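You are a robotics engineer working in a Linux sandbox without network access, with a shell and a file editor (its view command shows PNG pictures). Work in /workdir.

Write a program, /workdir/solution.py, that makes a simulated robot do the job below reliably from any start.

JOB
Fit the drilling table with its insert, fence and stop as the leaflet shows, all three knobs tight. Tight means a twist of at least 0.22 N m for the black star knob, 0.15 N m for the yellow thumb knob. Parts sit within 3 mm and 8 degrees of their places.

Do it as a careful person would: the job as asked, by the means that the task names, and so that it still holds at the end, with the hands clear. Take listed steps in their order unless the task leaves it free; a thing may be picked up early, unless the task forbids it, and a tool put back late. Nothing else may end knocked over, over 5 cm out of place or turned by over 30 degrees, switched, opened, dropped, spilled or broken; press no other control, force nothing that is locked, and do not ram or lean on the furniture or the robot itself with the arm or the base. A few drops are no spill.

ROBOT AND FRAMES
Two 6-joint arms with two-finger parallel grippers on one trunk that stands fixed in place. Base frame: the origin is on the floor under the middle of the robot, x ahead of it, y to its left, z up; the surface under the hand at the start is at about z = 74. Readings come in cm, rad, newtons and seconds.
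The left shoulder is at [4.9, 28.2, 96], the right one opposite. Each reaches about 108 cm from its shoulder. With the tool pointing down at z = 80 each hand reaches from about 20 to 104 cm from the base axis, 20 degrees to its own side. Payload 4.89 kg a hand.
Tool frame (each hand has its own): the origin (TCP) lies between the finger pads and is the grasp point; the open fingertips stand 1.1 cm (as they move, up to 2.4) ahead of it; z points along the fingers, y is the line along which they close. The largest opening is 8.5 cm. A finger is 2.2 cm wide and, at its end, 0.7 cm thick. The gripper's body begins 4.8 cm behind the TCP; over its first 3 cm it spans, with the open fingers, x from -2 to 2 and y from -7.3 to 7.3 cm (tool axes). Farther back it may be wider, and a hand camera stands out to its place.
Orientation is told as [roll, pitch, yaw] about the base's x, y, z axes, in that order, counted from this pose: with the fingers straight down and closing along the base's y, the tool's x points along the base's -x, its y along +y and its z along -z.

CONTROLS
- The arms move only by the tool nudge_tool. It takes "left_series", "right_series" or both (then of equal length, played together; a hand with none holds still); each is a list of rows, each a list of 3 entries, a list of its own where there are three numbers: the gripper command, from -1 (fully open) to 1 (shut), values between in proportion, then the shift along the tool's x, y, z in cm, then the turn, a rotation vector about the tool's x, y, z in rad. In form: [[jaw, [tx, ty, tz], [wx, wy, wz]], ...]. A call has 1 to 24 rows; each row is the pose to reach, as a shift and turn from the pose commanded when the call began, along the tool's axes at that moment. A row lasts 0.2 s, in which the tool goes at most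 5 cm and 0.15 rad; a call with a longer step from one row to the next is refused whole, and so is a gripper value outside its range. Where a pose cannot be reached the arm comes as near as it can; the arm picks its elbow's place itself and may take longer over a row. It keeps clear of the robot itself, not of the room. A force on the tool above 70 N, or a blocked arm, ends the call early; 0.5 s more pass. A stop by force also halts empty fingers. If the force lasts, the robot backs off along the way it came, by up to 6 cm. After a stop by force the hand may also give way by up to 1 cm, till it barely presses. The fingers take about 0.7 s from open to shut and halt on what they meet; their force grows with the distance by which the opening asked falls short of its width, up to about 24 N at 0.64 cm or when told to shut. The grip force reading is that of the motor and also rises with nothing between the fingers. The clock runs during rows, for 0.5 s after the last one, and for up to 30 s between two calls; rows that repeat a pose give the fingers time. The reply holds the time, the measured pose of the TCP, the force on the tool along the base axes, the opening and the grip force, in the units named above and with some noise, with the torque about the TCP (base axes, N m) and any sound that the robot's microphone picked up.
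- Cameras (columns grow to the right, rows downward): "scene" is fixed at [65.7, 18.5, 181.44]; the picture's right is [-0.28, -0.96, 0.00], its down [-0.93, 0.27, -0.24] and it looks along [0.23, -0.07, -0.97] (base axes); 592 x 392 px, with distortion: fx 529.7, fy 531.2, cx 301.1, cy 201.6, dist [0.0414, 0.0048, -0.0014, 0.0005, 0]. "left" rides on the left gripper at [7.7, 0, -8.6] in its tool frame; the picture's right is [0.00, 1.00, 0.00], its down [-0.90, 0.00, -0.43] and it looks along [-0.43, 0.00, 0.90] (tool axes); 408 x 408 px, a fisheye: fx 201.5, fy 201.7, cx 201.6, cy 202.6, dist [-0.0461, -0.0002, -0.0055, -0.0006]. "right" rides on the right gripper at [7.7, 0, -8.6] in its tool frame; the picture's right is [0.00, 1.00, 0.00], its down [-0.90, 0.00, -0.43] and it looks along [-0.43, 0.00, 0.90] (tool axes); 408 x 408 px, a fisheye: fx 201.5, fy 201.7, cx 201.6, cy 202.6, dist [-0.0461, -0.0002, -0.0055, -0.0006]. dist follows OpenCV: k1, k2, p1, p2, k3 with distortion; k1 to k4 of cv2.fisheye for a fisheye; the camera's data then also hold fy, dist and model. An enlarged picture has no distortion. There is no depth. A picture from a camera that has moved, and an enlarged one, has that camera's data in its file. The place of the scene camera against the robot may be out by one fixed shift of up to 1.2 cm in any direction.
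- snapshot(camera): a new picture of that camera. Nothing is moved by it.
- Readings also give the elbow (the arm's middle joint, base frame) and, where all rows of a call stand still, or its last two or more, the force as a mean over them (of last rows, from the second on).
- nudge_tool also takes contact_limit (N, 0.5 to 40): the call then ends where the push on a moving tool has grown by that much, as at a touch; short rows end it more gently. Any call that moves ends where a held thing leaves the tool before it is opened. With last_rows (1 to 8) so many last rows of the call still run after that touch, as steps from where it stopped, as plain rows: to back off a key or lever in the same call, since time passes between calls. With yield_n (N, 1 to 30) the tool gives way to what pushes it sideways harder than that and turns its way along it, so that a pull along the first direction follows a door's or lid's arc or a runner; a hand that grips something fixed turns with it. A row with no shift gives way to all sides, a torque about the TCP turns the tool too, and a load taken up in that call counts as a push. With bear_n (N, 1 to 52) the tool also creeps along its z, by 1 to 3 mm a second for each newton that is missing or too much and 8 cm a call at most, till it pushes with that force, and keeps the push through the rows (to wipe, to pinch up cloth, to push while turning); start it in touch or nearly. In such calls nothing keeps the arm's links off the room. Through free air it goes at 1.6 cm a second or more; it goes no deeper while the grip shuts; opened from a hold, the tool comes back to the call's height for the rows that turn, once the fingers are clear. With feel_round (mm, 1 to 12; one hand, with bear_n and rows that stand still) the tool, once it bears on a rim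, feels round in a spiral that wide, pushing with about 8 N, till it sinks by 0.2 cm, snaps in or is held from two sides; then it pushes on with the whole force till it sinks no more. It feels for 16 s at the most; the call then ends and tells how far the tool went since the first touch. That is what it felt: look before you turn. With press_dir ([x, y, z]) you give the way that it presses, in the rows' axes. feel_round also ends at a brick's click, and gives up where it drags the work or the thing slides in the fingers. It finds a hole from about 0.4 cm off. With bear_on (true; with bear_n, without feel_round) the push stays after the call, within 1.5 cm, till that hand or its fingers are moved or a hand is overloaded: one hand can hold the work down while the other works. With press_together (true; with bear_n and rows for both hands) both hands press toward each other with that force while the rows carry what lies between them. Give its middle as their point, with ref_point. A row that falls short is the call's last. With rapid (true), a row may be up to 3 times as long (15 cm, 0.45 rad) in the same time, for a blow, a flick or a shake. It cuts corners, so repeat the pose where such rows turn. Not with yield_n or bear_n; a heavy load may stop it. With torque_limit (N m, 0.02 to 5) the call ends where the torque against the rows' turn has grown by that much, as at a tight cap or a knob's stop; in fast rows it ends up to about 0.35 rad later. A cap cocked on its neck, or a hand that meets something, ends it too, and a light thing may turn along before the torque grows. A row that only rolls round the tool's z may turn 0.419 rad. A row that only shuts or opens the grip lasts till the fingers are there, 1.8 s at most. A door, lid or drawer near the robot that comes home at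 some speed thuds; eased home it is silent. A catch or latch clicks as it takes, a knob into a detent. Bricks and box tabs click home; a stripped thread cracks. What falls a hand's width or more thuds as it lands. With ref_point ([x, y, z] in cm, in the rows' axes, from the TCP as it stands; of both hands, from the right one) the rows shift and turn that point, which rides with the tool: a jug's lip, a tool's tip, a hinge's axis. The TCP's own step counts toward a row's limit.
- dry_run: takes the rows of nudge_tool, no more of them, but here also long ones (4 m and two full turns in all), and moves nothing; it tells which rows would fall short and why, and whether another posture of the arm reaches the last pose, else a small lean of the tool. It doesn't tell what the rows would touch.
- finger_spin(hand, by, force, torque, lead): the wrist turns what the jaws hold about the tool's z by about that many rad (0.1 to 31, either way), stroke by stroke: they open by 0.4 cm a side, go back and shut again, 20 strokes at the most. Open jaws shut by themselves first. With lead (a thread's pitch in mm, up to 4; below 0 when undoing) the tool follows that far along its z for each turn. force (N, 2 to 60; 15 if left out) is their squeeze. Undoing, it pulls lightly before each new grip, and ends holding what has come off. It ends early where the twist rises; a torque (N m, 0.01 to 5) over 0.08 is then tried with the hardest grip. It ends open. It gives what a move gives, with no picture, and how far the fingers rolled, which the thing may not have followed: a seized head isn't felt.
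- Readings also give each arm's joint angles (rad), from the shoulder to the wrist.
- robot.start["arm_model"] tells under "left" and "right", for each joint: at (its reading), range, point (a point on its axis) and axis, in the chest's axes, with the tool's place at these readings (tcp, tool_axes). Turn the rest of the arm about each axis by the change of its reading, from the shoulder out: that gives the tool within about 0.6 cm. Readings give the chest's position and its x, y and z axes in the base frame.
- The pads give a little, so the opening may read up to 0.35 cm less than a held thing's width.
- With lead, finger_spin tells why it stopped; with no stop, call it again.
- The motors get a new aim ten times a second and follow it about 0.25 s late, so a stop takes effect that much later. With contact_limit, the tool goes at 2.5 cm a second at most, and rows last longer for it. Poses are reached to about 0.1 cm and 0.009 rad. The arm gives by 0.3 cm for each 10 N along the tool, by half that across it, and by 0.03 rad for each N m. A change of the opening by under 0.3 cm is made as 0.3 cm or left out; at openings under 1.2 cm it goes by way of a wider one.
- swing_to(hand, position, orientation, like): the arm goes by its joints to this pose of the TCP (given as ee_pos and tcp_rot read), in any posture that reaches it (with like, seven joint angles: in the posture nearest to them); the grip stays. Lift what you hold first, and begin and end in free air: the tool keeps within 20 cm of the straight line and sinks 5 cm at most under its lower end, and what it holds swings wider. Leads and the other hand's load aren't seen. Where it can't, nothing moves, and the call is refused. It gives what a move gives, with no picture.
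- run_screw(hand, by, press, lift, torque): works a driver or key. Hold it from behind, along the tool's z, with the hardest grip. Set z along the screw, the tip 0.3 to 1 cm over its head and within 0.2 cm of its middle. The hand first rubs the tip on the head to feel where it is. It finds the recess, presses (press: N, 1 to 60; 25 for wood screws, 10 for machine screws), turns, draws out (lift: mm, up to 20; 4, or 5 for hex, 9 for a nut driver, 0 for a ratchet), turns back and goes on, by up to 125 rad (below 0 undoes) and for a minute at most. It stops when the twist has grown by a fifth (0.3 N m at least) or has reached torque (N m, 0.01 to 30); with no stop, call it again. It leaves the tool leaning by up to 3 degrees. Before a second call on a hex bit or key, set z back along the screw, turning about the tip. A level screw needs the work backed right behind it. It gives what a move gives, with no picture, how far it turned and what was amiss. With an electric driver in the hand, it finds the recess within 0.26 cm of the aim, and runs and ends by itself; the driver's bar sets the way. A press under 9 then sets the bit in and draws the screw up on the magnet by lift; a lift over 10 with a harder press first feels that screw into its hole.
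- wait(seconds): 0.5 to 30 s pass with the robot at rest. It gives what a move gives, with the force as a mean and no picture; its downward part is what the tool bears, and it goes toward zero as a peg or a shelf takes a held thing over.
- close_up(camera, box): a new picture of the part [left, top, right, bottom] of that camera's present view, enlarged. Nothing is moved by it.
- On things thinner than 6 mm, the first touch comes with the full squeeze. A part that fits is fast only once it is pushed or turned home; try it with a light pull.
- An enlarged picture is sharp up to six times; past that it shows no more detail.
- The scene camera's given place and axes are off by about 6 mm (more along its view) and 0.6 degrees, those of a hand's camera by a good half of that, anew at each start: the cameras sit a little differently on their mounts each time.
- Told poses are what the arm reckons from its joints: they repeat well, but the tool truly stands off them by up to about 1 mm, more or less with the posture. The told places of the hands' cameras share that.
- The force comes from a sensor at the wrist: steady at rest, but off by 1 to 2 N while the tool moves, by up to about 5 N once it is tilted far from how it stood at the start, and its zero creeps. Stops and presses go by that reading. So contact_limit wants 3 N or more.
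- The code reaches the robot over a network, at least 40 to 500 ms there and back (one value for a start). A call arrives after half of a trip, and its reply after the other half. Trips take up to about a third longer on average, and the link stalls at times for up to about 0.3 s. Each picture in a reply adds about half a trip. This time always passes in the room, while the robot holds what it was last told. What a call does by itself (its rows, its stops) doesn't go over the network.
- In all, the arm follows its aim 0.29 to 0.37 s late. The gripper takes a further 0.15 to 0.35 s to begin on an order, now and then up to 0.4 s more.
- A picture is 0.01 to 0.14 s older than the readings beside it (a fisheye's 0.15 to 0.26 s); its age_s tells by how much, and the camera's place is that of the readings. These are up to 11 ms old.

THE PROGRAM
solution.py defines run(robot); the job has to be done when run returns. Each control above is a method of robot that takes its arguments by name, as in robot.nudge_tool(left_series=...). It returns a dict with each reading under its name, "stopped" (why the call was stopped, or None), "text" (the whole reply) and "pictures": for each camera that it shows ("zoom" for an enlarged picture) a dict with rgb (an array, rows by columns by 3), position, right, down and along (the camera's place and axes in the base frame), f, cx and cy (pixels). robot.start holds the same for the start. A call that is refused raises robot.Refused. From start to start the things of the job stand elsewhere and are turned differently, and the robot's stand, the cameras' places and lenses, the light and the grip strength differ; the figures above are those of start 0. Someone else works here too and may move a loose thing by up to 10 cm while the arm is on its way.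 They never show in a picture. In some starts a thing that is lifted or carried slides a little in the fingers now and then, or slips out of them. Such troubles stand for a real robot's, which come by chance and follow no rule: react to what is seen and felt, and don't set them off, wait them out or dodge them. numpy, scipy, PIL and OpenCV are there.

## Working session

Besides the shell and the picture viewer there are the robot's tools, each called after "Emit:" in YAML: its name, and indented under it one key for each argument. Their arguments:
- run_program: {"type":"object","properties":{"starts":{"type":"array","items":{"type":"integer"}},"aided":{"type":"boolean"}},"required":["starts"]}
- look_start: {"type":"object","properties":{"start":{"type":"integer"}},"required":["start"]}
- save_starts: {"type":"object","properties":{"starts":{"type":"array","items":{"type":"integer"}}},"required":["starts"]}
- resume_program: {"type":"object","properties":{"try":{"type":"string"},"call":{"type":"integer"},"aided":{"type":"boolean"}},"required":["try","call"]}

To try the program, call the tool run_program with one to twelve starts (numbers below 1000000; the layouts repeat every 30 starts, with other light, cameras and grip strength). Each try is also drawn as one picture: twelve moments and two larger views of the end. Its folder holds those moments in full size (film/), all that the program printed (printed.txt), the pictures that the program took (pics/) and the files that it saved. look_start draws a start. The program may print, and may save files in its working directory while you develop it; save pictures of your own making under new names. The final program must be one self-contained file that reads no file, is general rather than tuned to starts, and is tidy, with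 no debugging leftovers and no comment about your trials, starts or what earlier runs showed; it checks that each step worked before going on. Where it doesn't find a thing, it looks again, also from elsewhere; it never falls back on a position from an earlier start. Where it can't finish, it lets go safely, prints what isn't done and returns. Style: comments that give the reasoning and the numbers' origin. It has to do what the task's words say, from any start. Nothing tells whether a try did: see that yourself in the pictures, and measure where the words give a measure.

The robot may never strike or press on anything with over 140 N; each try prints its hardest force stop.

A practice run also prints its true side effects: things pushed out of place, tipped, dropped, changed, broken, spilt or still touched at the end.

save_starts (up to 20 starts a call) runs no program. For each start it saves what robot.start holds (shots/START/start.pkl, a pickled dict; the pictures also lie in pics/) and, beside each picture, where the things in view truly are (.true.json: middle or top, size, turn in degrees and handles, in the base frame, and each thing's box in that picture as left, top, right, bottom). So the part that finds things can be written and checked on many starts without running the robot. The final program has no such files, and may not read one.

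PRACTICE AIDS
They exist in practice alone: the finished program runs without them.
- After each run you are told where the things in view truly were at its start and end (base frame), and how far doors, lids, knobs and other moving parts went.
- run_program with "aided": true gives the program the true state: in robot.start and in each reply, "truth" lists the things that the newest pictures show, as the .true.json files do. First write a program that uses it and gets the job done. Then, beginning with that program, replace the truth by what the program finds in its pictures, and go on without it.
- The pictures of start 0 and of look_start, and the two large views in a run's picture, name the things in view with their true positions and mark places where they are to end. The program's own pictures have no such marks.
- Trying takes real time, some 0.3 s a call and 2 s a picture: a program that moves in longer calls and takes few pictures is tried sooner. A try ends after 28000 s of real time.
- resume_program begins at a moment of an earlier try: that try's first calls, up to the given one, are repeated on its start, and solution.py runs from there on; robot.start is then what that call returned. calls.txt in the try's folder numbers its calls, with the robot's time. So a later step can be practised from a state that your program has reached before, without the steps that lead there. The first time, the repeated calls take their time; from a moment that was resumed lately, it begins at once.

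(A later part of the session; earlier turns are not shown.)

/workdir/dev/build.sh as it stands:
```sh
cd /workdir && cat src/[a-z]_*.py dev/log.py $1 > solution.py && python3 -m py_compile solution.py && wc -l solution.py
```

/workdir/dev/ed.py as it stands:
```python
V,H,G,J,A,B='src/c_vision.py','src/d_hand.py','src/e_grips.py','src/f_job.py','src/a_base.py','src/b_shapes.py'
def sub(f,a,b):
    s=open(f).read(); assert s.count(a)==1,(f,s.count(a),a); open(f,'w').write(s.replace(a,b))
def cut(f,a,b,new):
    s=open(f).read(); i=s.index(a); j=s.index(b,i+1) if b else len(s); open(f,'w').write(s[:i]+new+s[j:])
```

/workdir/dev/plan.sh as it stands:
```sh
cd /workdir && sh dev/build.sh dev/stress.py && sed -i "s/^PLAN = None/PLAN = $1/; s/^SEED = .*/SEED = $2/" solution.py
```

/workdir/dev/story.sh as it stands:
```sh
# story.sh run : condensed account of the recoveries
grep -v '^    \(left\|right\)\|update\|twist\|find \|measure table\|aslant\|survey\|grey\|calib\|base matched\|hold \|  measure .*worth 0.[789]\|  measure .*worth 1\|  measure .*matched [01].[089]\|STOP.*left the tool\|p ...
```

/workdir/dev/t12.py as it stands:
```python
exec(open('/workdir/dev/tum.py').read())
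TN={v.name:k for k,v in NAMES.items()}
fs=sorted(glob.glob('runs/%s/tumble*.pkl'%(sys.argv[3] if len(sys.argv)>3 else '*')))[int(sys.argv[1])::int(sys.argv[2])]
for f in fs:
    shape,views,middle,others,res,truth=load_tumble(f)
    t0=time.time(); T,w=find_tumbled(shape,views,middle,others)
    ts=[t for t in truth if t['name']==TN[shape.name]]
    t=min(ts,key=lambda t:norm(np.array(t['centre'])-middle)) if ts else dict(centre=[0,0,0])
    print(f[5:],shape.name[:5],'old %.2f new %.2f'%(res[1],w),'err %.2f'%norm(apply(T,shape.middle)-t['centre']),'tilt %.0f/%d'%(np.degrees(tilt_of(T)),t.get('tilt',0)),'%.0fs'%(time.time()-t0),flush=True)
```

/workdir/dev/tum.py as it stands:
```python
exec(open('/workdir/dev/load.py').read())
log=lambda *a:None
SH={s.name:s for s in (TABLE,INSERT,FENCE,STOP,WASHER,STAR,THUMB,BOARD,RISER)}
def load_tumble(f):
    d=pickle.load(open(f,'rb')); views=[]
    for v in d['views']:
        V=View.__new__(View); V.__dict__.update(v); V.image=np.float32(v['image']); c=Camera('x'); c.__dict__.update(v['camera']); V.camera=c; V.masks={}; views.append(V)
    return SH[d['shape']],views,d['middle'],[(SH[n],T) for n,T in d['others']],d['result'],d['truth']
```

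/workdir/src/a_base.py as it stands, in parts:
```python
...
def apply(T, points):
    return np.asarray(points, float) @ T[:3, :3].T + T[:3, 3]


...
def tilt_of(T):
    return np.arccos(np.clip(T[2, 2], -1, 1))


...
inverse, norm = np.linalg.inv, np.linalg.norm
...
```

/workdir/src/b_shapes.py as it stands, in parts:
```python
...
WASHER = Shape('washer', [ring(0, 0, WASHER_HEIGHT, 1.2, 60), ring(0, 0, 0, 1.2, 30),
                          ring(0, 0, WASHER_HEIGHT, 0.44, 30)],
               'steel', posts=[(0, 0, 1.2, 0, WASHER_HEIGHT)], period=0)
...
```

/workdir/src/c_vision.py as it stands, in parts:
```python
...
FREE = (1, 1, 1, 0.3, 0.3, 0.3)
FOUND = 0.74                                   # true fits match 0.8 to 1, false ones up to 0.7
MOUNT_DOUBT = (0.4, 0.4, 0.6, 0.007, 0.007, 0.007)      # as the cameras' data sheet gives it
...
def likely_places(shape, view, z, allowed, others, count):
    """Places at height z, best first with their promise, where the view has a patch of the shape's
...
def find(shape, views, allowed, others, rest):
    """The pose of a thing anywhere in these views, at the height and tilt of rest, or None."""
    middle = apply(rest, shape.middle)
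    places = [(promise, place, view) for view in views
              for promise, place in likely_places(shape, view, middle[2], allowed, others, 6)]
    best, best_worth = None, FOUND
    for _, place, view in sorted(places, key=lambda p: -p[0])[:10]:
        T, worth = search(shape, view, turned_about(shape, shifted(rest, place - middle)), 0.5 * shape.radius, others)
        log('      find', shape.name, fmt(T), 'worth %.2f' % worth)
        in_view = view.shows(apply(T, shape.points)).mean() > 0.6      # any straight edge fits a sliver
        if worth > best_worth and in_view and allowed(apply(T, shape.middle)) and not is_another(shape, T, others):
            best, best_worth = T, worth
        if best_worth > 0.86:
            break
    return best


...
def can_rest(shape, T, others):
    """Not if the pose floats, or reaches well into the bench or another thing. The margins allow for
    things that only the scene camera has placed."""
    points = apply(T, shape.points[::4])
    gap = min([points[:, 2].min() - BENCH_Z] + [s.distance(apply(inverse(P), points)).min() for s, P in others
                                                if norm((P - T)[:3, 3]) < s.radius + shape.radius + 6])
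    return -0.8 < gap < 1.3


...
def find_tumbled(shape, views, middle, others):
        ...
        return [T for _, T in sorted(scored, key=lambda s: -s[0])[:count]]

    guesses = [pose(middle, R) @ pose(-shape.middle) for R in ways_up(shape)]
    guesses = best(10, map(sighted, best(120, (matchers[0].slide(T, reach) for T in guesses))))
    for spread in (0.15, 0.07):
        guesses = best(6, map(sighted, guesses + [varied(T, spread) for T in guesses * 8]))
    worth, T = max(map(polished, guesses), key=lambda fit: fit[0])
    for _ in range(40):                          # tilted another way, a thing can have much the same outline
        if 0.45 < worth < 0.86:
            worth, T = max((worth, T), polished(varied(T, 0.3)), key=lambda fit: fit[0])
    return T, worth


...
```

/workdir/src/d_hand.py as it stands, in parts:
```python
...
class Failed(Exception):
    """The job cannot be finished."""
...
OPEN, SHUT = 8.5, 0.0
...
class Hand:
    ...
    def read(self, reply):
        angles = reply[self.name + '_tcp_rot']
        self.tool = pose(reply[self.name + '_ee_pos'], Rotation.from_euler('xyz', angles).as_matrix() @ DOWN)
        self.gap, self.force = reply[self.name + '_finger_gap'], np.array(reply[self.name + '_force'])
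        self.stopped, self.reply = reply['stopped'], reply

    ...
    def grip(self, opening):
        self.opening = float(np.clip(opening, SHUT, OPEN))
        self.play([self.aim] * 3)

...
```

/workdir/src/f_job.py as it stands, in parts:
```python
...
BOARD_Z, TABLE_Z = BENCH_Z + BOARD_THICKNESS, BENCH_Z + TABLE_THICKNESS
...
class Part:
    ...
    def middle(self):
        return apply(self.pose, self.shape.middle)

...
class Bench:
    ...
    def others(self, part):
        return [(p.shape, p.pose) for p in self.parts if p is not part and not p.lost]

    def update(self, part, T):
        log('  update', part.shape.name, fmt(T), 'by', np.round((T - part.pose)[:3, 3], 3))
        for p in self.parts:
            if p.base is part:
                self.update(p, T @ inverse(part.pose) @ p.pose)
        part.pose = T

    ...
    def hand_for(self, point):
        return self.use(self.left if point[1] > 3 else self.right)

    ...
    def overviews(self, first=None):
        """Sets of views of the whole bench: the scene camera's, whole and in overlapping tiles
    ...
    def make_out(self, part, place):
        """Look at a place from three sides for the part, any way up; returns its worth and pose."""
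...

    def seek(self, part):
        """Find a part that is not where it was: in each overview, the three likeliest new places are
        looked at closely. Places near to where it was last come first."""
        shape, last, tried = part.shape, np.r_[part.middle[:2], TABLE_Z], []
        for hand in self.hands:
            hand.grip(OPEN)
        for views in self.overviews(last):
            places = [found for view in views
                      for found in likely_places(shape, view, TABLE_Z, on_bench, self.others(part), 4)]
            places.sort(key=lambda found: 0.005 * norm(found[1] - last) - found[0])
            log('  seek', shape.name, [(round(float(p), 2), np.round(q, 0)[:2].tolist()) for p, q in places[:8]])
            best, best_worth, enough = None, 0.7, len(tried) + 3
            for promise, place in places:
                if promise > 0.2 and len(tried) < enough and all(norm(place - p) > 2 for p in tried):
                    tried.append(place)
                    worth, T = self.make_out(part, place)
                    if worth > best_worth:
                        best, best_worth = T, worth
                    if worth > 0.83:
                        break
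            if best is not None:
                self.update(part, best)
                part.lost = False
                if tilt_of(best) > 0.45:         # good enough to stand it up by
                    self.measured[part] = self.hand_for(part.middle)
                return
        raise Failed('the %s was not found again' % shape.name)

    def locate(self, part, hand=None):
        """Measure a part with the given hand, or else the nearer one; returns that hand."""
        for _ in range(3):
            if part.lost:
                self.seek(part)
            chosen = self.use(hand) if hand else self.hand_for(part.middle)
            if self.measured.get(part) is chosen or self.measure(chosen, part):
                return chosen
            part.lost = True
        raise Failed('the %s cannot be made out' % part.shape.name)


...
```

View /tmp/a.png

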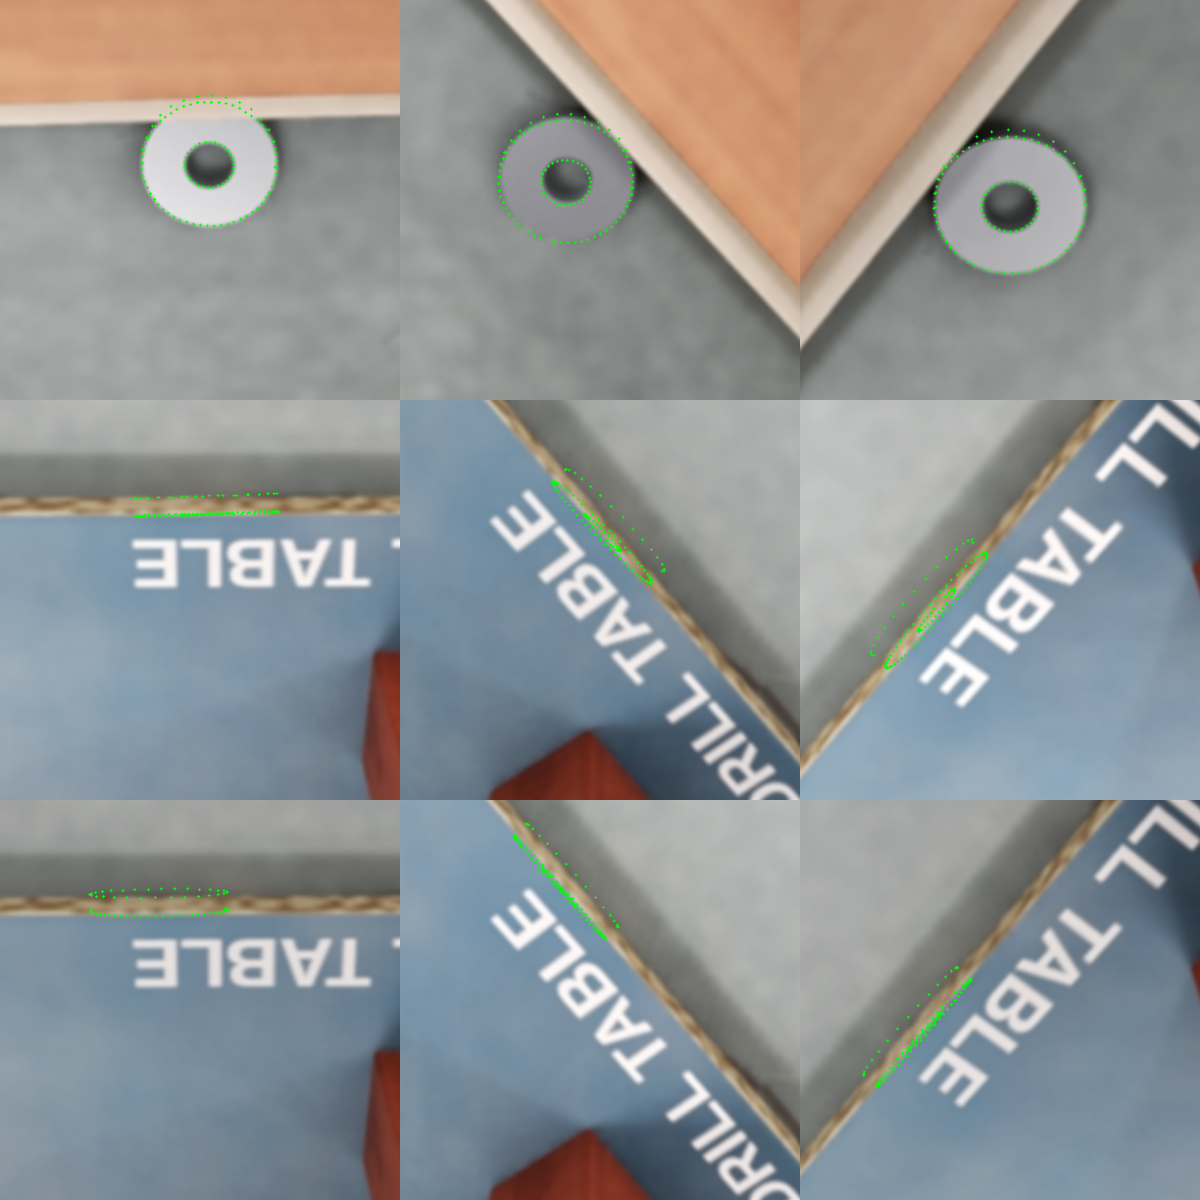

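```bash
cd /workdir && cat > /tmp/e.py <<'EOF'
exec(open('/workdir/dev/ed.py').read())
sub(V,'''    things that only the scene camera has placed."""
    points = apply(T, shape.points[::4])
''','''    things that only the scene camera has placed."""
    if shape is WASHER and abs(T[2, 2]) < 0.65:  # it does not stay on its rim, though any edge looks so
        return False
    points = apply(T, shape.points[::4])
''')
cut(J,"    def seek(self, part):","    def locate(self",'''    def seek(self, part):
        """Find a part that is not where it was: in each overview, the three likeliest new places are
        looked at closely. A doubtful find counts only once the part's last place has been seen too."""
        shape, last, tried = part.shape, np.r_[part.middle[:2], TABLE_Z], []
        best, best_worth = None, 0.7
        for hand in self.hands:
            hand.grip(OPEN)
        for number, views in enumerate(self.overviews(last)):
            places = [found for view in views
                      for found in likely_places(shape, view, TABLE_Z, on_bench, self.others(part), 4)]
            places.sort(key=lambda found: 0.005 * norm(found[1] - last) - found[0])
            log('  seek', shape.name, [(round(float(p), 2), np.round(q, 0)[:2].tolist()) for p, q in places[:8]])
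            enough = len(tried) + 3
            for promise, place in places:
                fresh = all(norm(place - p) > 2 for p in tried)
                if fresh and promise > 0.2 and len(tried) < enough and best_worth < SURE:
                    tried.append(place)
                    worth, T = self.make_out(part, place)
                    if worth > best_worth:
                        best, best_worth = T, worth
            if best_worth >= SURE or (best is not None and number > 0):
                self.update(part, best)
                part.lost = False
                if tilt_of(best) > 0.45:         # good enough to stand it up by
                    self.measured[part] = self.hand_for(part.middle)
                return
        raise Failed('the %s was not found again' % shape.name)

''')
sub(V,"FOUND = 0.74                                   # true fits match 0.8 to 1, false ones up to 0.7","FOUND, SURE = 0.74, 0.85                       # true fits match 0.8 to 1, false ones up to 0.7")
sub(V,"if best_worth > 0.86:","if best_worth > SURE:")
sub(V,"if 0.45 < worth < 0.86:","if 0.45 < worth < SURE:")
EOF
python3 /tmp/e.py; timeout 500 python3 dev/t12.py 4 2 '036_start75'; for s in 70 71 74 76 77; do echo == $s; sh dev/story.sh 036_start$s | grep -v "^pick\|TRUTH" | cut -c1-110; done
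```

```text
036_start75/tumble0432.pkl washe old 0.86 new 0.86 err 0.16 tilt 1/180 4s
036_start75/tumble0491.pkl washe old 0.31 new 0.34 err 23.04 tilt 132/180 3s
036_start75/tumble0545.pkl washe old 0.69 new 0.43 err 23.54 tilt 158/180 3s
036_start75/tumble0563.pkl washe old 0.86 new 0.58 err 23.25 tilt 135/180 6s
036_start75/tumble0601.pkl washe old 0.86 new 0.71 err 23.99 tilt 156/180 6s
036_start75/tumble0659.pkl washe old 0.31 new 0.00 err 30.71 tilt 119/180 4s
036_start75/tumble0710.pkl washe old 0.84 new 0.62 err 23.48 tilt 13/180 6s
036_start75/tumble0794.pkl washe old 0.60 new 0.65 err 23.96 tilt 16/180 6s
036_start75/tumble0812.pkl washe old 0.64 new 0.64 err 24.57 tilt 18/180 6s
036_start75/tumble0836.pkl washe old 0.00 new 0.00 err 28.77 tilt 86/180 3s
036_start75/tumble0887.pkl washe old 0.61 new 0.54 err 23.68 tilt 165/180 6s
036_start75/tumble0905.pkl washe old 0.73 new 0.62 err 23.93 tilt 135/180 6s
036_start75/tumble0968.pkl washe old 0.86 new 0.69 err 23.64 tilt 42/180 6s
036_start75/tumble1037.pkl washe old 0.88 new 0.73 err 24.06 tilt 142/180 6s
== 70
  pregrasp matched 0.22
RETRY the insert has moved
DROP insert at [61.04, 10.21, 82.57]
  lowered fence 0 left 0.09 [ 0.066 -0.002]
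DROP washer at [77.06, 12.71, 83.61]
  make out washer  tilt 0.017 [83.99  4.03 74.17] from [83.2  3.9 76.5] worth 0.91
  down to 0.41
DROP washer at [79.05, 10.63, 81.99]
  make out washer  tilt 0.020 [83.62  4.41 74.26] from [82.9  4.3 76.5] worth 0.89
  down to 0.42
  lowered washer 0 left 0.04 [ 0.031 -0.045]
DROP washer at [80.12, -6.52, 81.6]
  make out washer  tilt 0.401 [ 89.36 -13.8   75.57] from [ 89.1 -13.9  76.5] worth 0.97
  down to 0.36
DROP washer at [70.83, -0.49, 83.11]
  make out washer  tilt 3.136 [70.8  -0.38 78.22] from [71.  -0.5 76.5] worth 0.92
DROP star knob at [72.14, 19.47, 85.58]
  make out star knob  tilt 0.002 [72.2  19.54 81.12] from [67.2 23.3 76.5] worth 0.89
DROP star knob at [77.71, -6.02, 85.85]
  make out star knob  tilt 3.137 [ 78.8  -12.93  76.13] from [ 78.2 -12.8  76.5] worth 0.88
rescue star knob cost 5.46 lean -2.50 17 to tilt 1.57
  set down [ 60.06 -30.07  75.88] yaw -2.620 tilt 1.572 left 0.02
rescue star knob cost 1.31 lean -0.90 5 to tilt 0.00
  set down [ 59.96 -30.05  73.19] yaw -2.616 tilt 0.001 left -0.81
  lowered star knob 0 left 0.14 [-0.051 -0.041]
== 71
DROP insert at [61.08, 8.56, 80.68]
  insert proud 0.48
  make out insert  tilt 2.794 [60.34  8.59 76.56] from [60.8  8.3 76.5] worth 0.99
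rescue insert cost 0.09 lean 0.30 0 to tilt 0.00
  down to 0.10
  set down [60.08 45.95 74.  ] yaw -0.003 tilt 0.005 left -0.00
DROP insert at [61.02, 8.58, 79.37]
  lowered fence 0 left 0.00 [ 0.024 -0.027]
DROP washer at [71.25, 18.43, 82.76]
  make out washer  tilt 3.136 [71.79 18.41 78.22] from [72.3 17.9 76.5] worth 0.96
DROP washer at [71.39, -1.58, 82.9]
  make out washer  tilt 0.684 [71.37 -1.67 79.37] from [72.2 -2.2 76.5] worth 0.95
rescue washer cost 1.37 lean -0.20 9 to tilt 0.00
  down to 0.44
  make out washer  tilt 0.008 [ 59.95 -29.95  74.27] from [ 60.4 -28.4  76.5] worth 0.95
  down to 0.37
DROP washer at [71.5, -1.53, 83.35]
  make out washer  tilt 0.011 [71.4  -1.56 78.26] from [71.8 -2.1 76.5] worth 0.86
DROP star knob at [88.66, -8.38, 84.58]
  make out star knob  tilt 0.012 [ 94.53 -17.25  77.  ] from [ 95.1 -17.5  76.5] worth 0.86
  lowered star knob 0 left 0.12 [-0.01   0.002]
DROP star knob at [71.4, -1.58, 85.12]
  make out star knob  tilt 0.016 [71.38 -1.57 81.13] from [72.8 -3.5 76.5] worth 0.91
== 74
DROP insert at [69.14, 15.54, 83.7]
  make out insert  tilt 3.138 [77.34 23.98 74.68] from [76.8 23.5 76.5] worth 0.96
DROP insert at [60.95, 7.52, 83.41]
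  insert proud -0.67
  make out insert  tilt 3.139 [68.68 19.44 77.15] from [68.7 19.3 76.5] worth 0.96
DROP insert at [63.59, 11.47, 83.69]
  insert proud -0.60
  make out insert  tilt 3.132 [68.62 19.48 77.18] from [68.6 19.3 76.5] worth 0.97
DROP insert at [60.88, 7.48, 80.8]
  lowered fence 0 left -0.14 [ 0.062 -0.017]
DROP washer at [71.0, 17.54, 82.89]
  make out washer  tilt 0.014 [70.14 15.94 78.13] from [70.4 16.  76.5] worth 1.00
drag washer [70.4 15.3 80.8] [ 1.5 -3.7  0. ]
  make out washer  tilt 3.137 [71.37 13.27 78.19] from [71.6 13.2 76.5] worth 1.00
  down to 0.52
DROP washer at [71.32, 17.76, 86.85]
  make out washer  tilt 3.131 [71.33 13.29 78.13] from [71.5 13.2 76.5] worth 1.00
  down to 0.46
  lowered washer 0 left -0.00 [-0.021 -0.009]
DROP washer at [76.63, -5.36, 84.7]
  make out washer  tilt 0.002 [ 85.89 -10.92  75.11] from [ 85.6 -10.7  76.5] worth 0.99
  measure washer [ 85.94 -10.88  74.92] yaw -1.571 tilt 0.000 matched 0.79
  down to 0.36
DROP washer at [76.98, -5.54, 83.25]
  make out washer  tilt 0.006 [ 84.76 -10.23  75.11] from [ 84.4 -10.1  76.5] worth 0.88
  down to 0.28
  lowered washer 0 left 0.06 [0.017 0.007]
DROP star knob at [71.25, 17.6, 85.13]
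  make out star knob  tilt 0.019 [71.32 17.69 81.06] from [72.6 18.3 76.5] worth 0.95
DROP star knob at [83.59, -17.49, 83.27]
  make out star knob  tilt 0.031 [ 90.39 -26.06  77.  ] from [ 91.3 -26.4  76.5] worth 0.91
  lowered star knob 0 left 0.08 [-0.027  0.016]
== 76
DROP insert at [70.95, 19.14, 83.36]
  make out insert  tilt 2.821 [79.44 27.86 75.54] from [79.2 27.6 76.5] worth 1.00
DROP insert at [61.07, 8.26, 83.97]
  insert proud -0.69
  make out insert  tilt 0.011 [66.23 13.52 77.27] from [66.3 13.6 76.5] worth 0.99
DROP insert at [60.96, 8.3, 83.4]
  insert proud 1.34
  make out insert  tilt 3.132 [64.6  11.78 77.26] from [64.6 11.6 76.5] worth 0.99
DROP insert at [61.04, 8.4, 80.41]
  lowered fence 0 left 0.14 [0.047 0.012]
DROP washer at [71.6, 18.01, 84.9]
  make out washer  tilt 0.017 [78.29  7.19 74.27] from [77.6  7.4 76.5] worth 0.95
  down to 0.29
DROP washer at [74.45, 13.62, 84.64]
  make out washer  tilt 0.016 [78.31  7.17 74.23] from [77.7  7.3 76.5] worth 0.97
  down to 0.28
  lowered washer 0 left 1.49 [ 0.05  -0.007]
  lowered washer 1 left 0.12 [0.04  0.013]
DROP washer at [77.96, -5.97, 83.4]
  make out washer  tilt 0.365 [ 88.47 -10.88  75.53] from [ 88.  -10.7  76.5] worth 0.96
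  down to 0.54
  make out washer  tilt 0.457 [ 89.32 -11.36  75.57] from [ 88.8 -11.1  76.5] worth 0.97
rescue washer cost 0.49 lean -0.30 10 to tilt 0.00
  down to 0.46
  set down [ 60.02 -30.09  74.35] yaw -2.618 tilt 0.001 left 0.35
  down to 0.48
DROP washer at [66.6, -13.56, 81.58]
  make out washer  tilt 0.007 [ 62.68 -23.47  74.16] from [ 62.2 -22.4  76.5] worth 0.94
  down to 0.43
  lowered washer 0 left -0.00 [0.021 0.004]
DROP star knob at [71.85, 17.89, 88.48]
  make out star knob  tilt 0.017 [73.51 13.6  80.15] from [74.9 13.4 76.5] worth 0.95
  lowered star knob 0 left 0.10 [-0.006  0.006]
DROP star knob at [73.37, -3.77, 86.24]
  make out star knob  tilt 0.018 [ 83.69 -11.39  76.05] from [ 83.8 -11.5  76.5] worth 0.92
  lowered star knob 0 left 0.48 [0.003 0.018]
  lowered star knob 1 left 0.09 [-0.007  0.008]
== 77
DROP insert at [61.08, 5.36, 80.47]
  lowered fence 0 left -0.05 [0.022 0.016]
DROP washer at [70.5, 15.9, 84.78]
  make out washer  tilt 0.014 [78.92  7.18 74.22] from [78.5  7.2 76.5] worth 0.94
  down to 0.29
DROP washer at [72.43, 14.28, 84.66]
  make out washer  tilt 0.005 [78.64  7.66 74.21] from [78.2  7.7 76.5] worth 0.91
  down to 0.36
  lowered washer 0 left 0.05 [0.05  0.045]
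DROP washer at [79.78, -7.59, 83.36]
  make out washer  tilt 3.131 [ 89.53 -12.51  75.95] from [ 89.4 -12.6  76.5] worth 0.88
DROP washer at [72.44, -4.04, 84.67]
  make out washer  tilt 0.002 [77.18 -6.36 74.21] from [76.7 -6.2 76.5] worth 0.98
  down to 0.34
  lowered washer 0 left 0.12 [ 0.016 -0.001]
DROP star knob at [87.95, -8.33, 84.61]
  make out star knob  tilt 0.014 [ 94.4  -17.28  77.02] from [ 94.9 -17.9  76.5] worth 0.90
  lowered star knob 0 left 0.09 [-0.003  0.031]
DROP star knob at [83.28, -17.22, 83.33]
  make out star knob  tilt 0.020 [ 90.49 -26.    77.03] from [ 91.  -26.9  76.5] worth 0.92
  lowered star knob 0 left 0.16 [-0.017 -0.02 ]
```

```bash
cd /workdir && grep -A26 "rescue washer" runs/036_start71/log.txt | cut -c1-200; grep -l "STOP #.*left the tool" runs/0*/log.txt | while read f; do python3 - "$f" <<'EOF'
import sys,re
L=open(sys.argv[1]).read().split('\n')
n=0
for i,l in enumerate(L):
    if l.startswith('pick'): n+=1; p=l
    if 'STOP #' in l and 'left the tool' in l and not any(x.startswith('DROP') for x in L[max(0,i-4):i]):
        print(sys.argv[1][5:-8],'pick no',n,p[:30],'|',l[l.find('row'):][:8],L[i+1][:50], 'contact' in L[i+1])
EOF
done
```

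```text
rescue washer cost 1.37 lean -0.20 9 to tilt 0.00
pick washer yaw 0.75 lean -0.20 tilt -0.58
    right t=539.9 [61.55 10.24 92.08] F [ 0.3 -0.3 -0.2] gap 2.94  
    right t=544.1 [72.38 -3.5  87.64] F [1.7 1.9 0.1] gap 2.94  
    right t=547.2 [72.43 -3.47 82.81] F [1.2 2.9 0.4] gap 2.94  {'contact_limit': 7}
  pregrasp matched 1.00
  update washer [71.39 -1.59 79.26] yaw -1.732 tilt 0.684 by [ 0.02  -0.012 -0.   ]
    right t=548.2 [72.43 -3.46 82.82] F [1.3 2.5 0.4] gap 2.94  
    right t=552.0 [71.85 -2.75 81.2 ] F [1.7 2.1 0.9] gap 2.94 stopped in row 16 (right hand): the force on the tool changed by as mu {'contact_limit': 4}
    right t=553.5 [71.88 -2.79 81.18] F [1.6 2.2 3.3] gap 2.94  {'bear_n': 3, 'press_dir': [0.21530095309184674, -0.5087629535613118, 0.8335500924847365]}
  down to 0.44
    right t=555.1 [71.84 -2.74 81.15] F [0.5 3.9 3.3] gap 2.4  
   TRUTH #390 fence washer [71.4, -1.7, 80.7] -89.0 38
    right t=556.6 [71.85 -2.76 82.6 ] F [ 1.1  2.7 -0.6] gap 2.4  
  hold fits 0.95 0.95 [-0.06 -0.01  0.08] [ 0.03  -0.003  0.006]
  hold washer [ 0.04 -0.01  0.  ] [0.    0.001 0.   ] matched 0.95
   TRUTH #393 fence washer [59.9, -30.0, 82.7] -125.0 2
    right t=560.8 [ 60.53 -30.01  84.83] F [0.6 0.8 0.2] gap 2.4  
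   TRUTH #394 fence washer [60.0, -30.0, 74.1] -142.0 0
   STOP #394 nudge_tool stopped in row 13 (right hand): the held thing left the tool; the commanded pose is now the measured one
    right t=563.7 [ 60.51 -30.06  78.99] F [0.4 1.1 0.5] gap 0.0 stopped in row 13 (right hand): the held thing left the tool; the comm {'contact_limit': 7}
RETRY the washer slipped out of the fingers
    right t=565.4 [ 60.51 -30.07  78.98] F [0.7 0.8 0.7] gap 0.8  
    right t=566.7 [ 60.49 -30.06  90.06] F [ 0.9  0.9 -0.2] gap 0.8  
    left t=567.9 [ 51.91  47.94 101.94] F [-0.4  0.6 -0.2] gap 8.48  
    right t=570.2 [ 60.49 -30.06  90.02] F [ 0.8  0.9 -0.3] gap 8.51  
    right t=572.3 [ 51.99 -48.   102.  ] F [ 0.3  0.2 -0.6] gap 8.51  
022_start12 pick no 5 pick star knob yaw 0.00 0.1 | row 9 (r     right t=352.9 [84.08 -1.7  88.39] F [0.8 0.1 0 False
022_start12 pick no 8 pick stop yaw 0.00 0 | row 13 (     left t=484.3 [68.05 14.41 89.98] F [ 0.5  0.5  False
022_start14 pick no 1 pick insert yaw 1.57 0 | row 7 (l     left t=148.9 [74.72 21.46 83.49] F [-0.3  0.7  False
022_start14 pick no 9 pick stop yaw 0.00 0 | row 13 (     left t=674.6 [69.11 16.99 90.27] F [-1.1  0.   False
022_start15 pick no 1 pick insert yaw 0.00 0 | row 6 (l     left t=104.7 [78.81 25.58 83.86] F [-0.1  1.2  False
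022_start15 pick no 2 pick insert yaw 1.57 0 | row 10 (     left t=140.1 [60.84  7.43 83.5 ] F [ 0.   0.7  False
022_start19 pick no 7 pick stop yaw 0.00 0 | row 6 (l     left t=468.2 [83.19 39.29 90.2 ] F [ 0.4  0.3  False
023_start12 pick no 5 pick star knob yaw 1.05 0.1 | row 5 (r     right t=365.7 [ 93.28 -15.67  88.58] F [ 0.8 - False
023_start14 pick no 7 pick stop yaw 0.00 0.0 | row 6 (l     left t=1077.0 [79.94 36.   90.03] F [-0.4  0.  False
023_start15 pick no 1 pick insert yaw 0.00 0.0 | row 4 (l     left t=109.1 [86.6  33.51 79.1 ] F [-0.3  0.7  False
023_start15 pick no 8 pick stop yaw 0.00 0.0 | row 4 (l     left t=917.6 [83.01 43.1  89.91] F [0.6 0.7 0. False
023_start4 pick no 6 pick star knob yaw 1.05 0.1 | row 10 (     right t=634.2 [71.7  -2.71 86.41] F [ 0.4 -0.5 False
026_start32 pick no 8 pick washer yaw 0.00 0.0 | row 3 (r     right t=629.9 [88.38 -9.05 78.78] F [ 0.1  0.1 False
026_start32 pick no 9 pick washer yaw 3.93 0.3000000 | row 3 (r     right t=695.1 [88.26 -7.27 77.08] F [0.6 0.4 2 False
032_start44 pick no 3 pick insert yaw 1.69 lean 0.00 | row 1 (l     left t=542.4 [61.07  7.48 80.84] F [ 0.4  0.7  False
034_start60 pick no 1 pick insert yaw 1.54 lean 0.00 | row 8 (l     left t=184.4 [78.46 23.5  83.13] F [-0.6 -0.9  False
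034_start65 pick no 8 pick stop yaw -0.12 lean 0.00  | row 9 (l     left t=1125.7 [78.04 29.95 82.64] F [-0.6  0.1 False
034_start67 pick no 1 pick insert yaw 1.48 lean 0.00 | row 4 (l     left t=147.9 [85.37 32.53 83.01] F [ 0.9  0.4  False
036_start71 pick no 7 pick washer yaw 0.75 lean -0.2 | row 13 (     right t=563.7 [ 60.51 -30.06  78.99] F [0.4 1. True
036_start75 pick no 8 pick washer yaw -0.03 lean 0.0 | row 10 (     left t=684.1 [59.93 45.94 79.95] F [ 0.1 -0.2  True
036_start76 pick no 10 pick washer yaw 0.86 lean 0.20 | row 3 (r     right t=960.8 [ 88.21 -10.44  79.06] F [-1.1 - False
```

```bash
cd /workdir && sh dev/plan.sh "{'insert': 4, 'washer': 2, 'star knob': 1}" 11
```

```text
1656 solution.py
```

Emit:
run_program:
  starts: [75,78,79]
  aided: true

```text
start 75: the program ran to its end; ended at 1320 s after 927 calls; force stops 0; side effects: none; picture: runs/037_start75/film.png
truly, at the start (base frame, cm): drilling table middle [89.1, 7.9, 76.7], turned -88.0 degrees; drilling insert middle [86.5, 33.5, 75.6], turned -89.0 degrees; drilling fence middle [94.3, 40.5, 78.1], turned -89.0 degrees; fence stop middle [86.5, 47.5, 77.5], turned -89.0 degrees; fence washer middle [89.5, -12.1, 75.8], turned -92.0 degrees; fence washer middle [96.5, -12.3, 75.8], turned -92.0 degrees; black star knob middle [96.1, -20.3, 76.9], turned -92.0 degrees; black star knob middle [89.9, -25.6, 76.9], turned -92.0 degrees; yellow thumb knob middle [95.7, -31.8, 76.3], turned -92.0 degrees; fence board middle [89.9, 40.5, 74.4], turned -89.0 degrees
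truly, at the end (base frame, cm): drilling table middle [65.2, 7.0, 76.7], turned -88.0 degrees; drilling insert middle [61.1, 6.8, 75.8], turned 92.0 degrees; drilling fence middle [70.5, 7.2, 79.7], turned -88.0 degrees; fence stop middle [86.5, 47.5, 77.5], turned -89.0 degrees; fence washer middle [71.2, 17.2, 78.1], turned -75.0 degrees; fence washer middle [72.1, -2.8, 78.1], turned -99.0 degrees; black star knob middle [72.1, -2.7, 81.1], turned -120.0 degrees; black star knob middle [71.2, 17.2, 81.1], turned -59.0 degrees; yellow thumb knob middle [95.7, -31.8, 76.3], turned -92.0 degrees
{'insert': 4, 'washer': 2, 'star knob': 1}
Trying again: the star knob has moved

start 78: the program ran to its end; ended at 1559 s after 942 calls; force stops 0; side effects: none; picture: runs/037_start78/film.png
truly, at the start (base frame, cm): drilling table middle [88.5, 7.9, 76.7], turned -87.0 degrees; drilling insert middle [89.3, 32.3, 75.6], turned -78.0 degrees; drilling fence middle [95.5, 40.8, 78.1], turned -78.0 degrees; fence stop middle [86.5, 46.1, 77.5], turned -78.0 degrees; fence washer middle [89.8, -12.1, 75.8], turned -90.0 degrees; fence washer middle [96.8, -12.2, 75.8], turned -90.0 degrees; black star knob middle [96.7, -20.2, 76.9], turned -90.0 degrees; black star knob middle [90.7, -25.6, 76.9], turned -90.0 degrees; yellow thumb knob middle [96.6, -31.7, 76.3], turned -90.0 degrees; fence board middle [91.3, 39.9, 74.4], turned -78.0 degrees
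truly, at the end (base frame, cm): drilling table middle [64.5, 6.1, 76.7], turned -89.0 degrees; drilling insert middle [60.5, 6.0, 75.8], turned -89.0 degrees; drilling fence middle [69.8, 6.2, 79.7], turned -89.0 degrees; fence stop middle [86.5, 46.1, 77.5], turned -78.0 degrees; fence washer middle [71.3, -3.8, 78.1], turned -89.0 degrees; fence washer middle [70.8, 16.3, 78.1], turned -90.0 degrees; black star knob middle [71.2, -3.7, 81.1], turned -60.0 degrees; black star knob middle [70.8, 16.3, 81.1], turned -120.0 degrees; yellow thumb knob middle [96.6, -31.7, 76.3], turned -90.0 degrees
{'insert': 4, 'washer': 2, 'star knob': 1}

start 79: the program ran to its end; ended at 994 s after 557 calls; force stops 0; side effects: none; picture: runs/037_start79/film.png
truly, at the start (base frame, cm): drilling table middle [90.3, 7.7, 76.7], turned -91.0 degrees; drilling insert middle [90.5, 33.0, 75.6], turned -83.0 degrees; drilling fence middle [97.5, 40.9, 78.1], turned -83.0 degrees; fence stop middle [89.0, 46.9, 77.5], turned -83.0 degrees; fence washer middle [88.7, -13.0, 75.8], turned -87.0 degrees; fence washer middle [95.7, -12.7, 75.8], turned -87.0 degrees; black star knob middle [96.0, -20.6, 76.9], turned -87.0 degrees; black star knob middle [90.3, -26.4, 76.9], turned -87.0 degrees; yellow thumb knob middle [96.6, -32.1, 76.3], turned -87.0 degrees; fence board middle [93.1, 40.3, 74.4], turned -83.0 degrees
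truly, at the end (base frame, cm): drilling table middle [65.0, 8.0, 76.7], turned -91.0 degrees; drilling insert middle [61.0, 8.1, 75.8], turned -91.0 degrees; drilling fence middle [70.4, 7.9, 79.7], turned -91.0 degrees; fence stop middle [89.0, 46.9, 77.5], turned -83.0 degrees; fence washer middle [88.7, -13.0, 75.8], turned -87.0 degrees; fence washer middle [71.8, 18.1, 79.3], turned -73.0 degrees; black star knob middle [96.0, -20.6, 76.9], turned -87.0 degrees; black star knob middle [90.3, -26.4, 76.9], turned -87.0 degrees; yellow thumb knob middle [96.6, -32.1, 76.3], turned -87.0 degrees
{'insert': 4, 'washer': 2, 'star knob': 1}
Stopped: there is no room to put the washer down. Not done: left washer, right washer, left star knob, right star knob, stop, thumb knob, table back in its place.
And then there is no room to put the washer down
```

```bash
cd /workdir && tail -42 runs/037_start79/log.txt | cut -c1-190; sh dev/story.sh 037_start78 | cut -c1-110
```

```text
    right t=916.9 [61.54  6.18 91.96] F [-0.3  0.1  0.7] gap 8.52  
  measure table [64.96  7.99 76.5 ] yaw -0.021 tilt 0.000 worth 0.84
    right t=921.9 [61.42  9.53 92.03] F [0.  0.2 0.9] gap 8.52  
  measure table [64.93  7.97 76.5 ] yaw -0.021 tilt 0.000 worth 0.87
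  measure table [64.94  7.98 76.5 ] yaw -0.021 tilt 0.000 matched 0.85
  update table [64.94  7.98 76.5 ] yaw -0.021 tilt 0.000 by [-0.003  0.009  0.   ]
  update fence [68.07  7.84 76.5 ] yaw -0.018 tilt 0.000 by [-0.003  0.008  0.   ]
  update insert [60.94  8.06 75.1 ] yaw -0.021 tilt 0.000 by [-0.003  0.01   0.   ]
    right t=927.0 [71.84 17.87 86.93] F [-0.1  0.6  0.6] gap 8.52  
  measure washer [71.71 17.97 79.22] yaw 0.747 tilt 0.816 worth 0.94
    right t=932.0 [71.65 17.96 86.98] F [0.3 0.6 0.6] gap 8.52  
  measure washer [71.73 17.92 79.22] yaw 0.747 tilt 0.816 worth 0.97
  aslant [71.7  17.94 79.29] yaw 0.743 tilt 0.816 matched 0.94
  measure washer [71.7  17.94 79.29] yaw 0.743 tilt 0.816 matched 0.94
  update washer [71.7  17.94 79.29] yaw 0.743 tilt 0.816 by [-0.062  0.017  0.033]
PLACE washer [0.04 0.1  1.29] tilt 0.816 askew 0.000
rescue washer cost 2.39 lean -1.10 15 to tilt 0.00
pick washer yaw -1.78 lean -1.10 tilt -0.58
    right t=955.0 [71.65 17.96 86.97] F [-0.1  0.6  0.6] gap 2.96  
    right t=957.1 [71.91 17.76 87.6 ] F [-0.4  0.2 -0.1] gap 2.96  
    right t=958.4 [71.83 17.54 87.41] F [-0.5  0.3  0.4] gap 2.96  {'contact_limit': 7}
  pregrasp matched 0.97
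  update washer [71.76 17.96 79.29] yaw 0.743 tilt 0.816 by [0.06  0.014 0.   ]
    right t=960.4 [71.71 17.4  87.21] F [-0.4  0.3  0.6] gap 2.96  
    right t=961.6 [71.68 17.25 86.98] F [-0.6  0.7  0.5] gap 2.96  
    right t=963.3 [71.62 17.13 86.63] F [-0.8  0.1  0.3] gap 2.96  
    right t=964.8 [71.51 16.91 86.13] F [-0.7 -0.1  0.4] gap 2.96  
    right t=966.3 [71.55 16.77 85.87] F [-0.7  0.1  0.5] gap 2.96  
    right t=969.1 [73.53 17.   83.24] F [-1.2  0.1  1.9] gap 2.96  
    right t=974.2 [72.46 17.23 81.16] F [-1.1  0.1  2.2] gap 2.96 stopped in row 18 (right hand): the force on the tool changed by as mu {'contact_limit': 4}
    right t=976.1 [72.47 17.22 81.16] F [-1.3  0.2  2.4] gap 2.96  {'bear_n': 3, 'press_dir': [-0.34195826345027663, 0.4297678633349581, 0.8356818352115691]}
  down to 0.32
    right t=978.2 [72.47 17.22 81.16] F [-0.8  0.3  1.9] gap 2.37  
   TRUTH #552 fence washer [71.8, 18.1, 80.8] -76.0 47
    right t=980.0 [72.5  17.25 82.54] F [-1.   0.5  1.8] gap 2.37  
  hold fits 0.99 0.99 [ 0.01 -0.01 -0.01] [0.01  0.009 0.019]
  hold washer [-0.08  0.01 -0.  ] [0.001 0.001 0.001] matched 0.99
    right t=985.1 [72.51 17.22 81.13] F [-1.2  0.   2.9] gap 2.37 stopped in row 13 (right hand): the force on the tool changed by as mu {'contact_limit': 4}
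   TRUTH #555 fence washer [71.8, 18.1, 79.3] -73.0 49
    right t=987.2 [72.5  17.23 81.17] F [-1.3  0.4  3.7] gap 3.16  
    right t=988.9 [72.54 17.19 89.93] F [-0.9  0.5  1.6] gap 3.16  
    right t=994.1 [ 52.24 -48.14 101.83] F [-0.2  0.9  0.7] gap 3.16  
pick insert yaw 1.78 lean 0.00 tilt -0.00
   TRUTH #93 drilling insert [61.7, 6.3, 76.6] -87.0 19
DROP insert at [61.1, 6.2, 80.37]
  insert proud 1.34
  make out insert  tilt 0.333 [61.65  6.23 76.6 ] from [61.6  5.9 76.5] worth 1.00
rescue insert cost 0.09 lean -0.30 0 to tilt 0.00
pick insert yaw 0.05 lean -0.30 tilt -0.03
  set down [60.03 45.98 74.07] yaw 0.003 tilt 0.004 left 0.07
pick insert yaw 1.57 lean 0.00 tilt -0.00
   TRUTH #185 drilling insert [60.5, 29.1, 74.7] -88.0 0
DROP insert at [60.81, 17.56, 80.29]
  make out insert  tilt 3.134 [60.57 29.02 74.78] from [60.2 28.1 76.5] worth 0.95
pick insert yaw 1.60 lean 0.00 tilt -0.00
   TRUTH #233 drilling insert [61.0, 7.2, 76.6] -87.0 21
DROP insert at [60.94, 6.18, 80.38]
  insert proud 1.20
  make out insert  tilt 0.361 [61.03  7.12 76.65] from [61.   6.6 76.5] worth 0.99
pick insert yaw 1.62 lean 0.00 tilt -0.37
   TRUTH #294 drilling insert [61.0, 6.7, 76.5] -87.0 19
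DROP insert at [61.07, 6.14, 81.22]
  insert proud 1.20
  make out insert  tilt 0.316 [61.07  6.61 76.54] from [61.1  6.1 76.5] worth 1.00
pick insert yaw 1.63 lean 0.00 tilt -0.32
  lowered insert 0 left 1.18 [-0.027  0.031]
  lowered insert 1 left -0.01 [-0.037  0.051]
pick fence yaw 1.78 lean 0.00 tilt -0.00
  lowered fence 0 left 1.82 [-0.008  0.005]
  lowered fence 1 left 0.81 [ 0.014 -0.171]
  lowered fence 2 left -0.21 [-0.676 -0.611]
pick washer yaw 0.00 lean 0.20 tilt -0.20
   TRUTH #464 fence washer [79.2, 6.8, 74.1] -92.0 0
DROP washer at [72.27, 14.07, 84.73]
  make out washer  tilt 0.004 [79.17  6.7  74.21] from [78.7  6.  76.5] worth 0.94
pick washer yaw -0.02 lean 0.00 tilt -0.00
  down to 0.23
   TRUTH #517 fence washer [70.7, 16.3, 78.1] -90.0 0
DROP washer at [70.75, 16.13, 83.13]
  make out washer  tilt 2.966 [70.77 16.22 78.47] from [71.  16.5 76.5] worth 0.81
  make out washer  tilt 2.683 [ 96.23 -20.43  78.9 ] from [ 97.8 -20.3  76.5] worth 0.36
  make out washer  tilt 2.853 [ 91.7  -25.41  78.02] from [ 91.8 -25.7  76.5] worth 0.12
  make out washer  tilt 0.367 [65.48  6.31 76.41] from [63.8  6.2 76.5] worth 0.57
  make out washer  tilt 2.463 [63.42  5.59 77.76] from [68.4 10.6 76.5] worth 0.40
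  make out washer  tilt 1.762 [63.41  6.26 74.42] from [68.5  5.8 76.5] worth 0.00
pick washer yaw 0.00 lean 0.00 tilt -0.00
   TRUTH #638 fence washer [71.3, -3.7, 78.1] -89.0 0
DROP washer at [71.2, -3.7, 82.92]
  make out washer  tilt 3.127 [71.3  -3.68 78.24] from [71.7 -3.9 76.5] worth 0.81
  make out washer  tilt 2.352 [ 96.32 -20.43  79.05] from [ 97.8 -20.3  76.5] worth 0.29
  make out washer  tilt 2.616 [ 90.07 -25.16  79.44] from [ 91.8 -25.7  76.5] worth 0.47
  make out washer  tilt 0.047 [65.64  6.25 76.5 ] from [63.9  6.  76.5] worth 0.23
  make out washer  tilt 0.007 [71.3  -3.69 78.24] from [66.4 -5.1 76.5] worth 0.95
pick star knob yaw 0.52 lean 0.00 tilt -0.00
   TRUTH #740 black star knob [81.9, -7.3, 76.0] -103.0 0
DROP star knob at [76.94, 3.15, 86.43]
  make out star knob  tilt 0.023 [81.89 -7.3  76.07] from [82.4 -7.6 76.5] worth 0.91
pick star knob yaw 0.30 lean 0.00 tilt -0.00
  lowered star knob 0 left 0.10 [0.    0.016]
pick star knob yaw 0.52 lean 0.10 tilt -0.10
   TRUTH #838 black star knob [93.5, -15.3, 76.8] -156.0 90
DROP star knob at [85.05, -12.73, 81.39]
  make out star knob  tilt 1.573 [ 93.54 -15.3   76.83] from [ 93.4 -14.6  76.5] worth 0.86
rescue star knob cost 1.41 lean -0.90 9 to tilt 0.00
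pick star knob yaw -1.15 lean -0.90 tilt -0.67
  down to 0.17
  set down [ 59.97 -30.01  74.11] yaw 1.568 tilt 0.001 left 0.11
pick star knob yaw 0.52 lean 0.00 tilt -0.00
  lowered star knob 0 left 0.09 [-0.018  0.046]
```

```bash
cd /workdir && grep -B16 -A42 "pick fence" runs/037_start78/log.txt | cut -c1-200; grep -h "lowered fence" runs/03[3-7]*/log.txt | awk '{print $3,$5}' | sort | uniq -c | sort -k2,2n -k3,3n | tr '\n' ';'
```

```text
    left t=618.1 [59.91  4.65 80.59] F [ 0.2  0.  -0.4] gap 0.0  
    left t=620.8 [61.43  4.75 92.02] F [ 0.3 -0.5 -0.1] gap 0.0  
  measure table [65.02  6.36 76.5 ] yaw 0.052 tilt 0.000 worth 1.00
    left t=624.9 [61.51  8.16 91.98] F [ 0.2 -0.8  0.2] gap 0.0  
  measure table [65.04  6.38 76.5 ] yaw 0.053 tilt 0.000 worth 0.99
  measure table [65.03  6.37 76.5 ] yaw 0.052 tilt 0.000 matched 1.00
  update table [65.03  6.37 76.5 ] yaw 0.052 tilt 0.000 by [ 0.024 -0.032  0.   ]
  update insert [61.03  6.16 75.1 ] yaw 0.052 tilt 0.000 by [ 0.024 -0.034  0.   ]
    left t=630.4 [92.63 39.6  90.42] F [-0.4  0.1  0.3] gap 0.0  
  measure fence [93.37 40.24 74.86] yaw 0.211 tilt 0.000 worth 1.00
    left t=634.5 [93.05 42.03 90.36] F [-0.4 -0.8  0.1] gap 0.0  
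  measure fence [93.39 40.26 74.85] yaw 0.210 tilt 0.000 worth 0.99
  aslant [93.39 40.26 74.85] yaw 0.210 tilt 0.002 matched 1.00
  measure fence [93.38 40.25 74.85] yaw 0.210 tilt 0.000 matched 1.00
  update fence [93.38 40.25 74.85] yaw 0.210 tilt 0.000 by [ 0.293 -0.131 -0.05 ]
PLACE fence [26.99 32.34 -1.65] tilt 0.000 askew 0.158
pick fence yaw 1.78 lean 0.00 tilt -0.00
    left t=637.2 [93.05 42.03 90.36] F [-0.3 -0.7 -0.2] gap 2.99  
    left t=642.5 [93.36 40.25 85.15] F [ 0.2 -0.3  0.5] gap 2.99  
    left t=644.1 [93.36 40.29 84.45] F [ 0.1 -0.2  0.6] gap 2.99  {'contact_limit': 7}
  pregrasp matched 1.00
  update fence [93.38 40.29 74.85] yaw 0.209 tilt 0.000 by [-0.006  0.036  0.   ]
    left t=645.6 [93.36 40.29 84.46] F [0.2 0.  0.8] gap 2.99  
    left t=650.8 [93.4  40.28 81.11] F [ 0.  -0.4  0.7] gap 2.99  {'contact_limit': 4}
    left t=654.5 [93.37 40.26 79.05] F [-0.3 -0.6  0.5] gap 2.99  {'contact_limit': 4}
  down to -0.03
    left t=656.5 [93.37 40.26 79.07] F [ 0.8 -0.6  0.5] gap 1.79  
   TRUTH #405 drilling fence [95.7, 40.9, 79.6] -78.0 0
    left t=658.1 [93.46 40.29 80.53] F [-0.2 -0.2 -2.3] gap 1.79  
  hold fits 0.98 0.99 [-0.01 -0.02  0.01] [0.005 0.005 0.002]
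  hold fence [ 0.05 -0.01  0.  ] [ 0.  0. -0.] matched 0.98
   TRUTH #407 drilling fence [70.5, 6.7, 84.9] -87.0 0
    left t=663.4 [68.2   6.52 85.9 ] F [ 0.3  0.3 -1.9] gap 1.79  
   TRUTH #408 drilling fence [70.5, 6.7, 84.3] -87.0 0
    left t=665.0 [68.21  6.52 85.26] F [ 0.  -0.4 -1.2] gap 1.79  {'contact_limit': 7}
  base matched 0.99 [ 0.    0.01 -0.  ] -0.001
  hold fits 0.94 0.99 [-0.04  0.04 -0.12] [-0.006  0.013  0.004]
  hold fence [-0.03  0.05 -0.12] [-0.005  0.014  0.005] matched 0.99
   TRUTH #411 drilling fence [70.5, 6.6, 83.0] -86.0 1
    left t=667.2 [68.19  6.44 84.02] F [ 0.  -0.1 -1.3] gap 1.79  
    left t=668.5 [68.2   6.48 83.99] F [ 0.2 -0.5 -1.6] gap 1.79  
    left t=669.7 [68.21  6.47 83.98] F [ 0.1 -0.5 -1.6] gap 1.79  
    left t=671.0 [68.14  6.48 84.01] F [-0.1 -0.3 -1.8] gap 1.79  
   TRUTH #415 drilling fence [70.4, 6.7, 81.5] -87.0 1
    left t=674.4 [68.13  6.47 82.42] F [ 0.1 -0.2 -1.5] gap 1.79 stopped in row 14 (left hand): the force on the tool changed by as muc {'contact_limit': 4}
  hold fits 0.91 0.97 [ 0.01 -0.01  0.03] [ 0.003 -0.007 -0.002]
  hold fence [-0.01  0.01 -0.  ] [-0.    -0.     0.001] matched 0.91
  lowered fence 0 left 1.82 [-0.008  0.005]
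   TRUTH #417 drilling fence [70.4, 6.7, 80.8] -87.0 1
    left t=676.9 [68.13  6.45 81.75] F [-2.7  2.5  0.9] gap 1.79  {'bear_n': 8, 'press_dir': [0.013999542671148514, 0.017997264139810995, 0.9997400218499213]}
    left t=678.2 [68.13  6.46 81.67] F [-0.6 -0.1 -2.4] gap 1.79 stopped in row 3 (left hand): the force on the tool changed by as much {'contact_limit': 4}
  hold fits 0.89 0.98 [ 0.09 -0.1   0.26] [ 0.023 -0.014 -0.005]
  hold fence [ 0.11 -0.11  0.26] [ 0.023 -0.014 -0.004] matched 0.98
  lowered fence 1 left 0.81 [ 0.014 -0.171]
   TRUTH #420 drilling table [64.5, 6.1, 76.7] -89.0 0
   TRUTH #420 drilling insert [60.5, 6.0, 75.8] -89.0 0
   TRUTH #420 drilling fence [69.7, 6.2, 79.8] -89.0 1
    left t=694.4 [67.44  6.02 80.65] F [ 1.8 -2.9  7.7] gap 1.79  {'bear_n': 8, 'press_dir': [0.018998856853967315, 0.015996429552167086, 0.9996915312634318], 'feel_round': 3}
  lowered fence 2 left -0.21 [-0.676 -0.611]
      1 0 -0.14;      1 0 -0.08;      1 0 -0.06;      1 0 -0.05;      2 0 -0.04;      1 0 -0.03;      1 0 -0.01;      1 0 0.00;      1 0 0.01;      1 0 0.02;      3 0 0.05;      1 0 0.06;      2 0 0.09;      1 0 0.11;      1 0 0.14;      1 0 0.18;      1 0 1.82;      1 0 2.93;      1 1 0.06;      1 1 0.81;      1 2 -0.21;
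```

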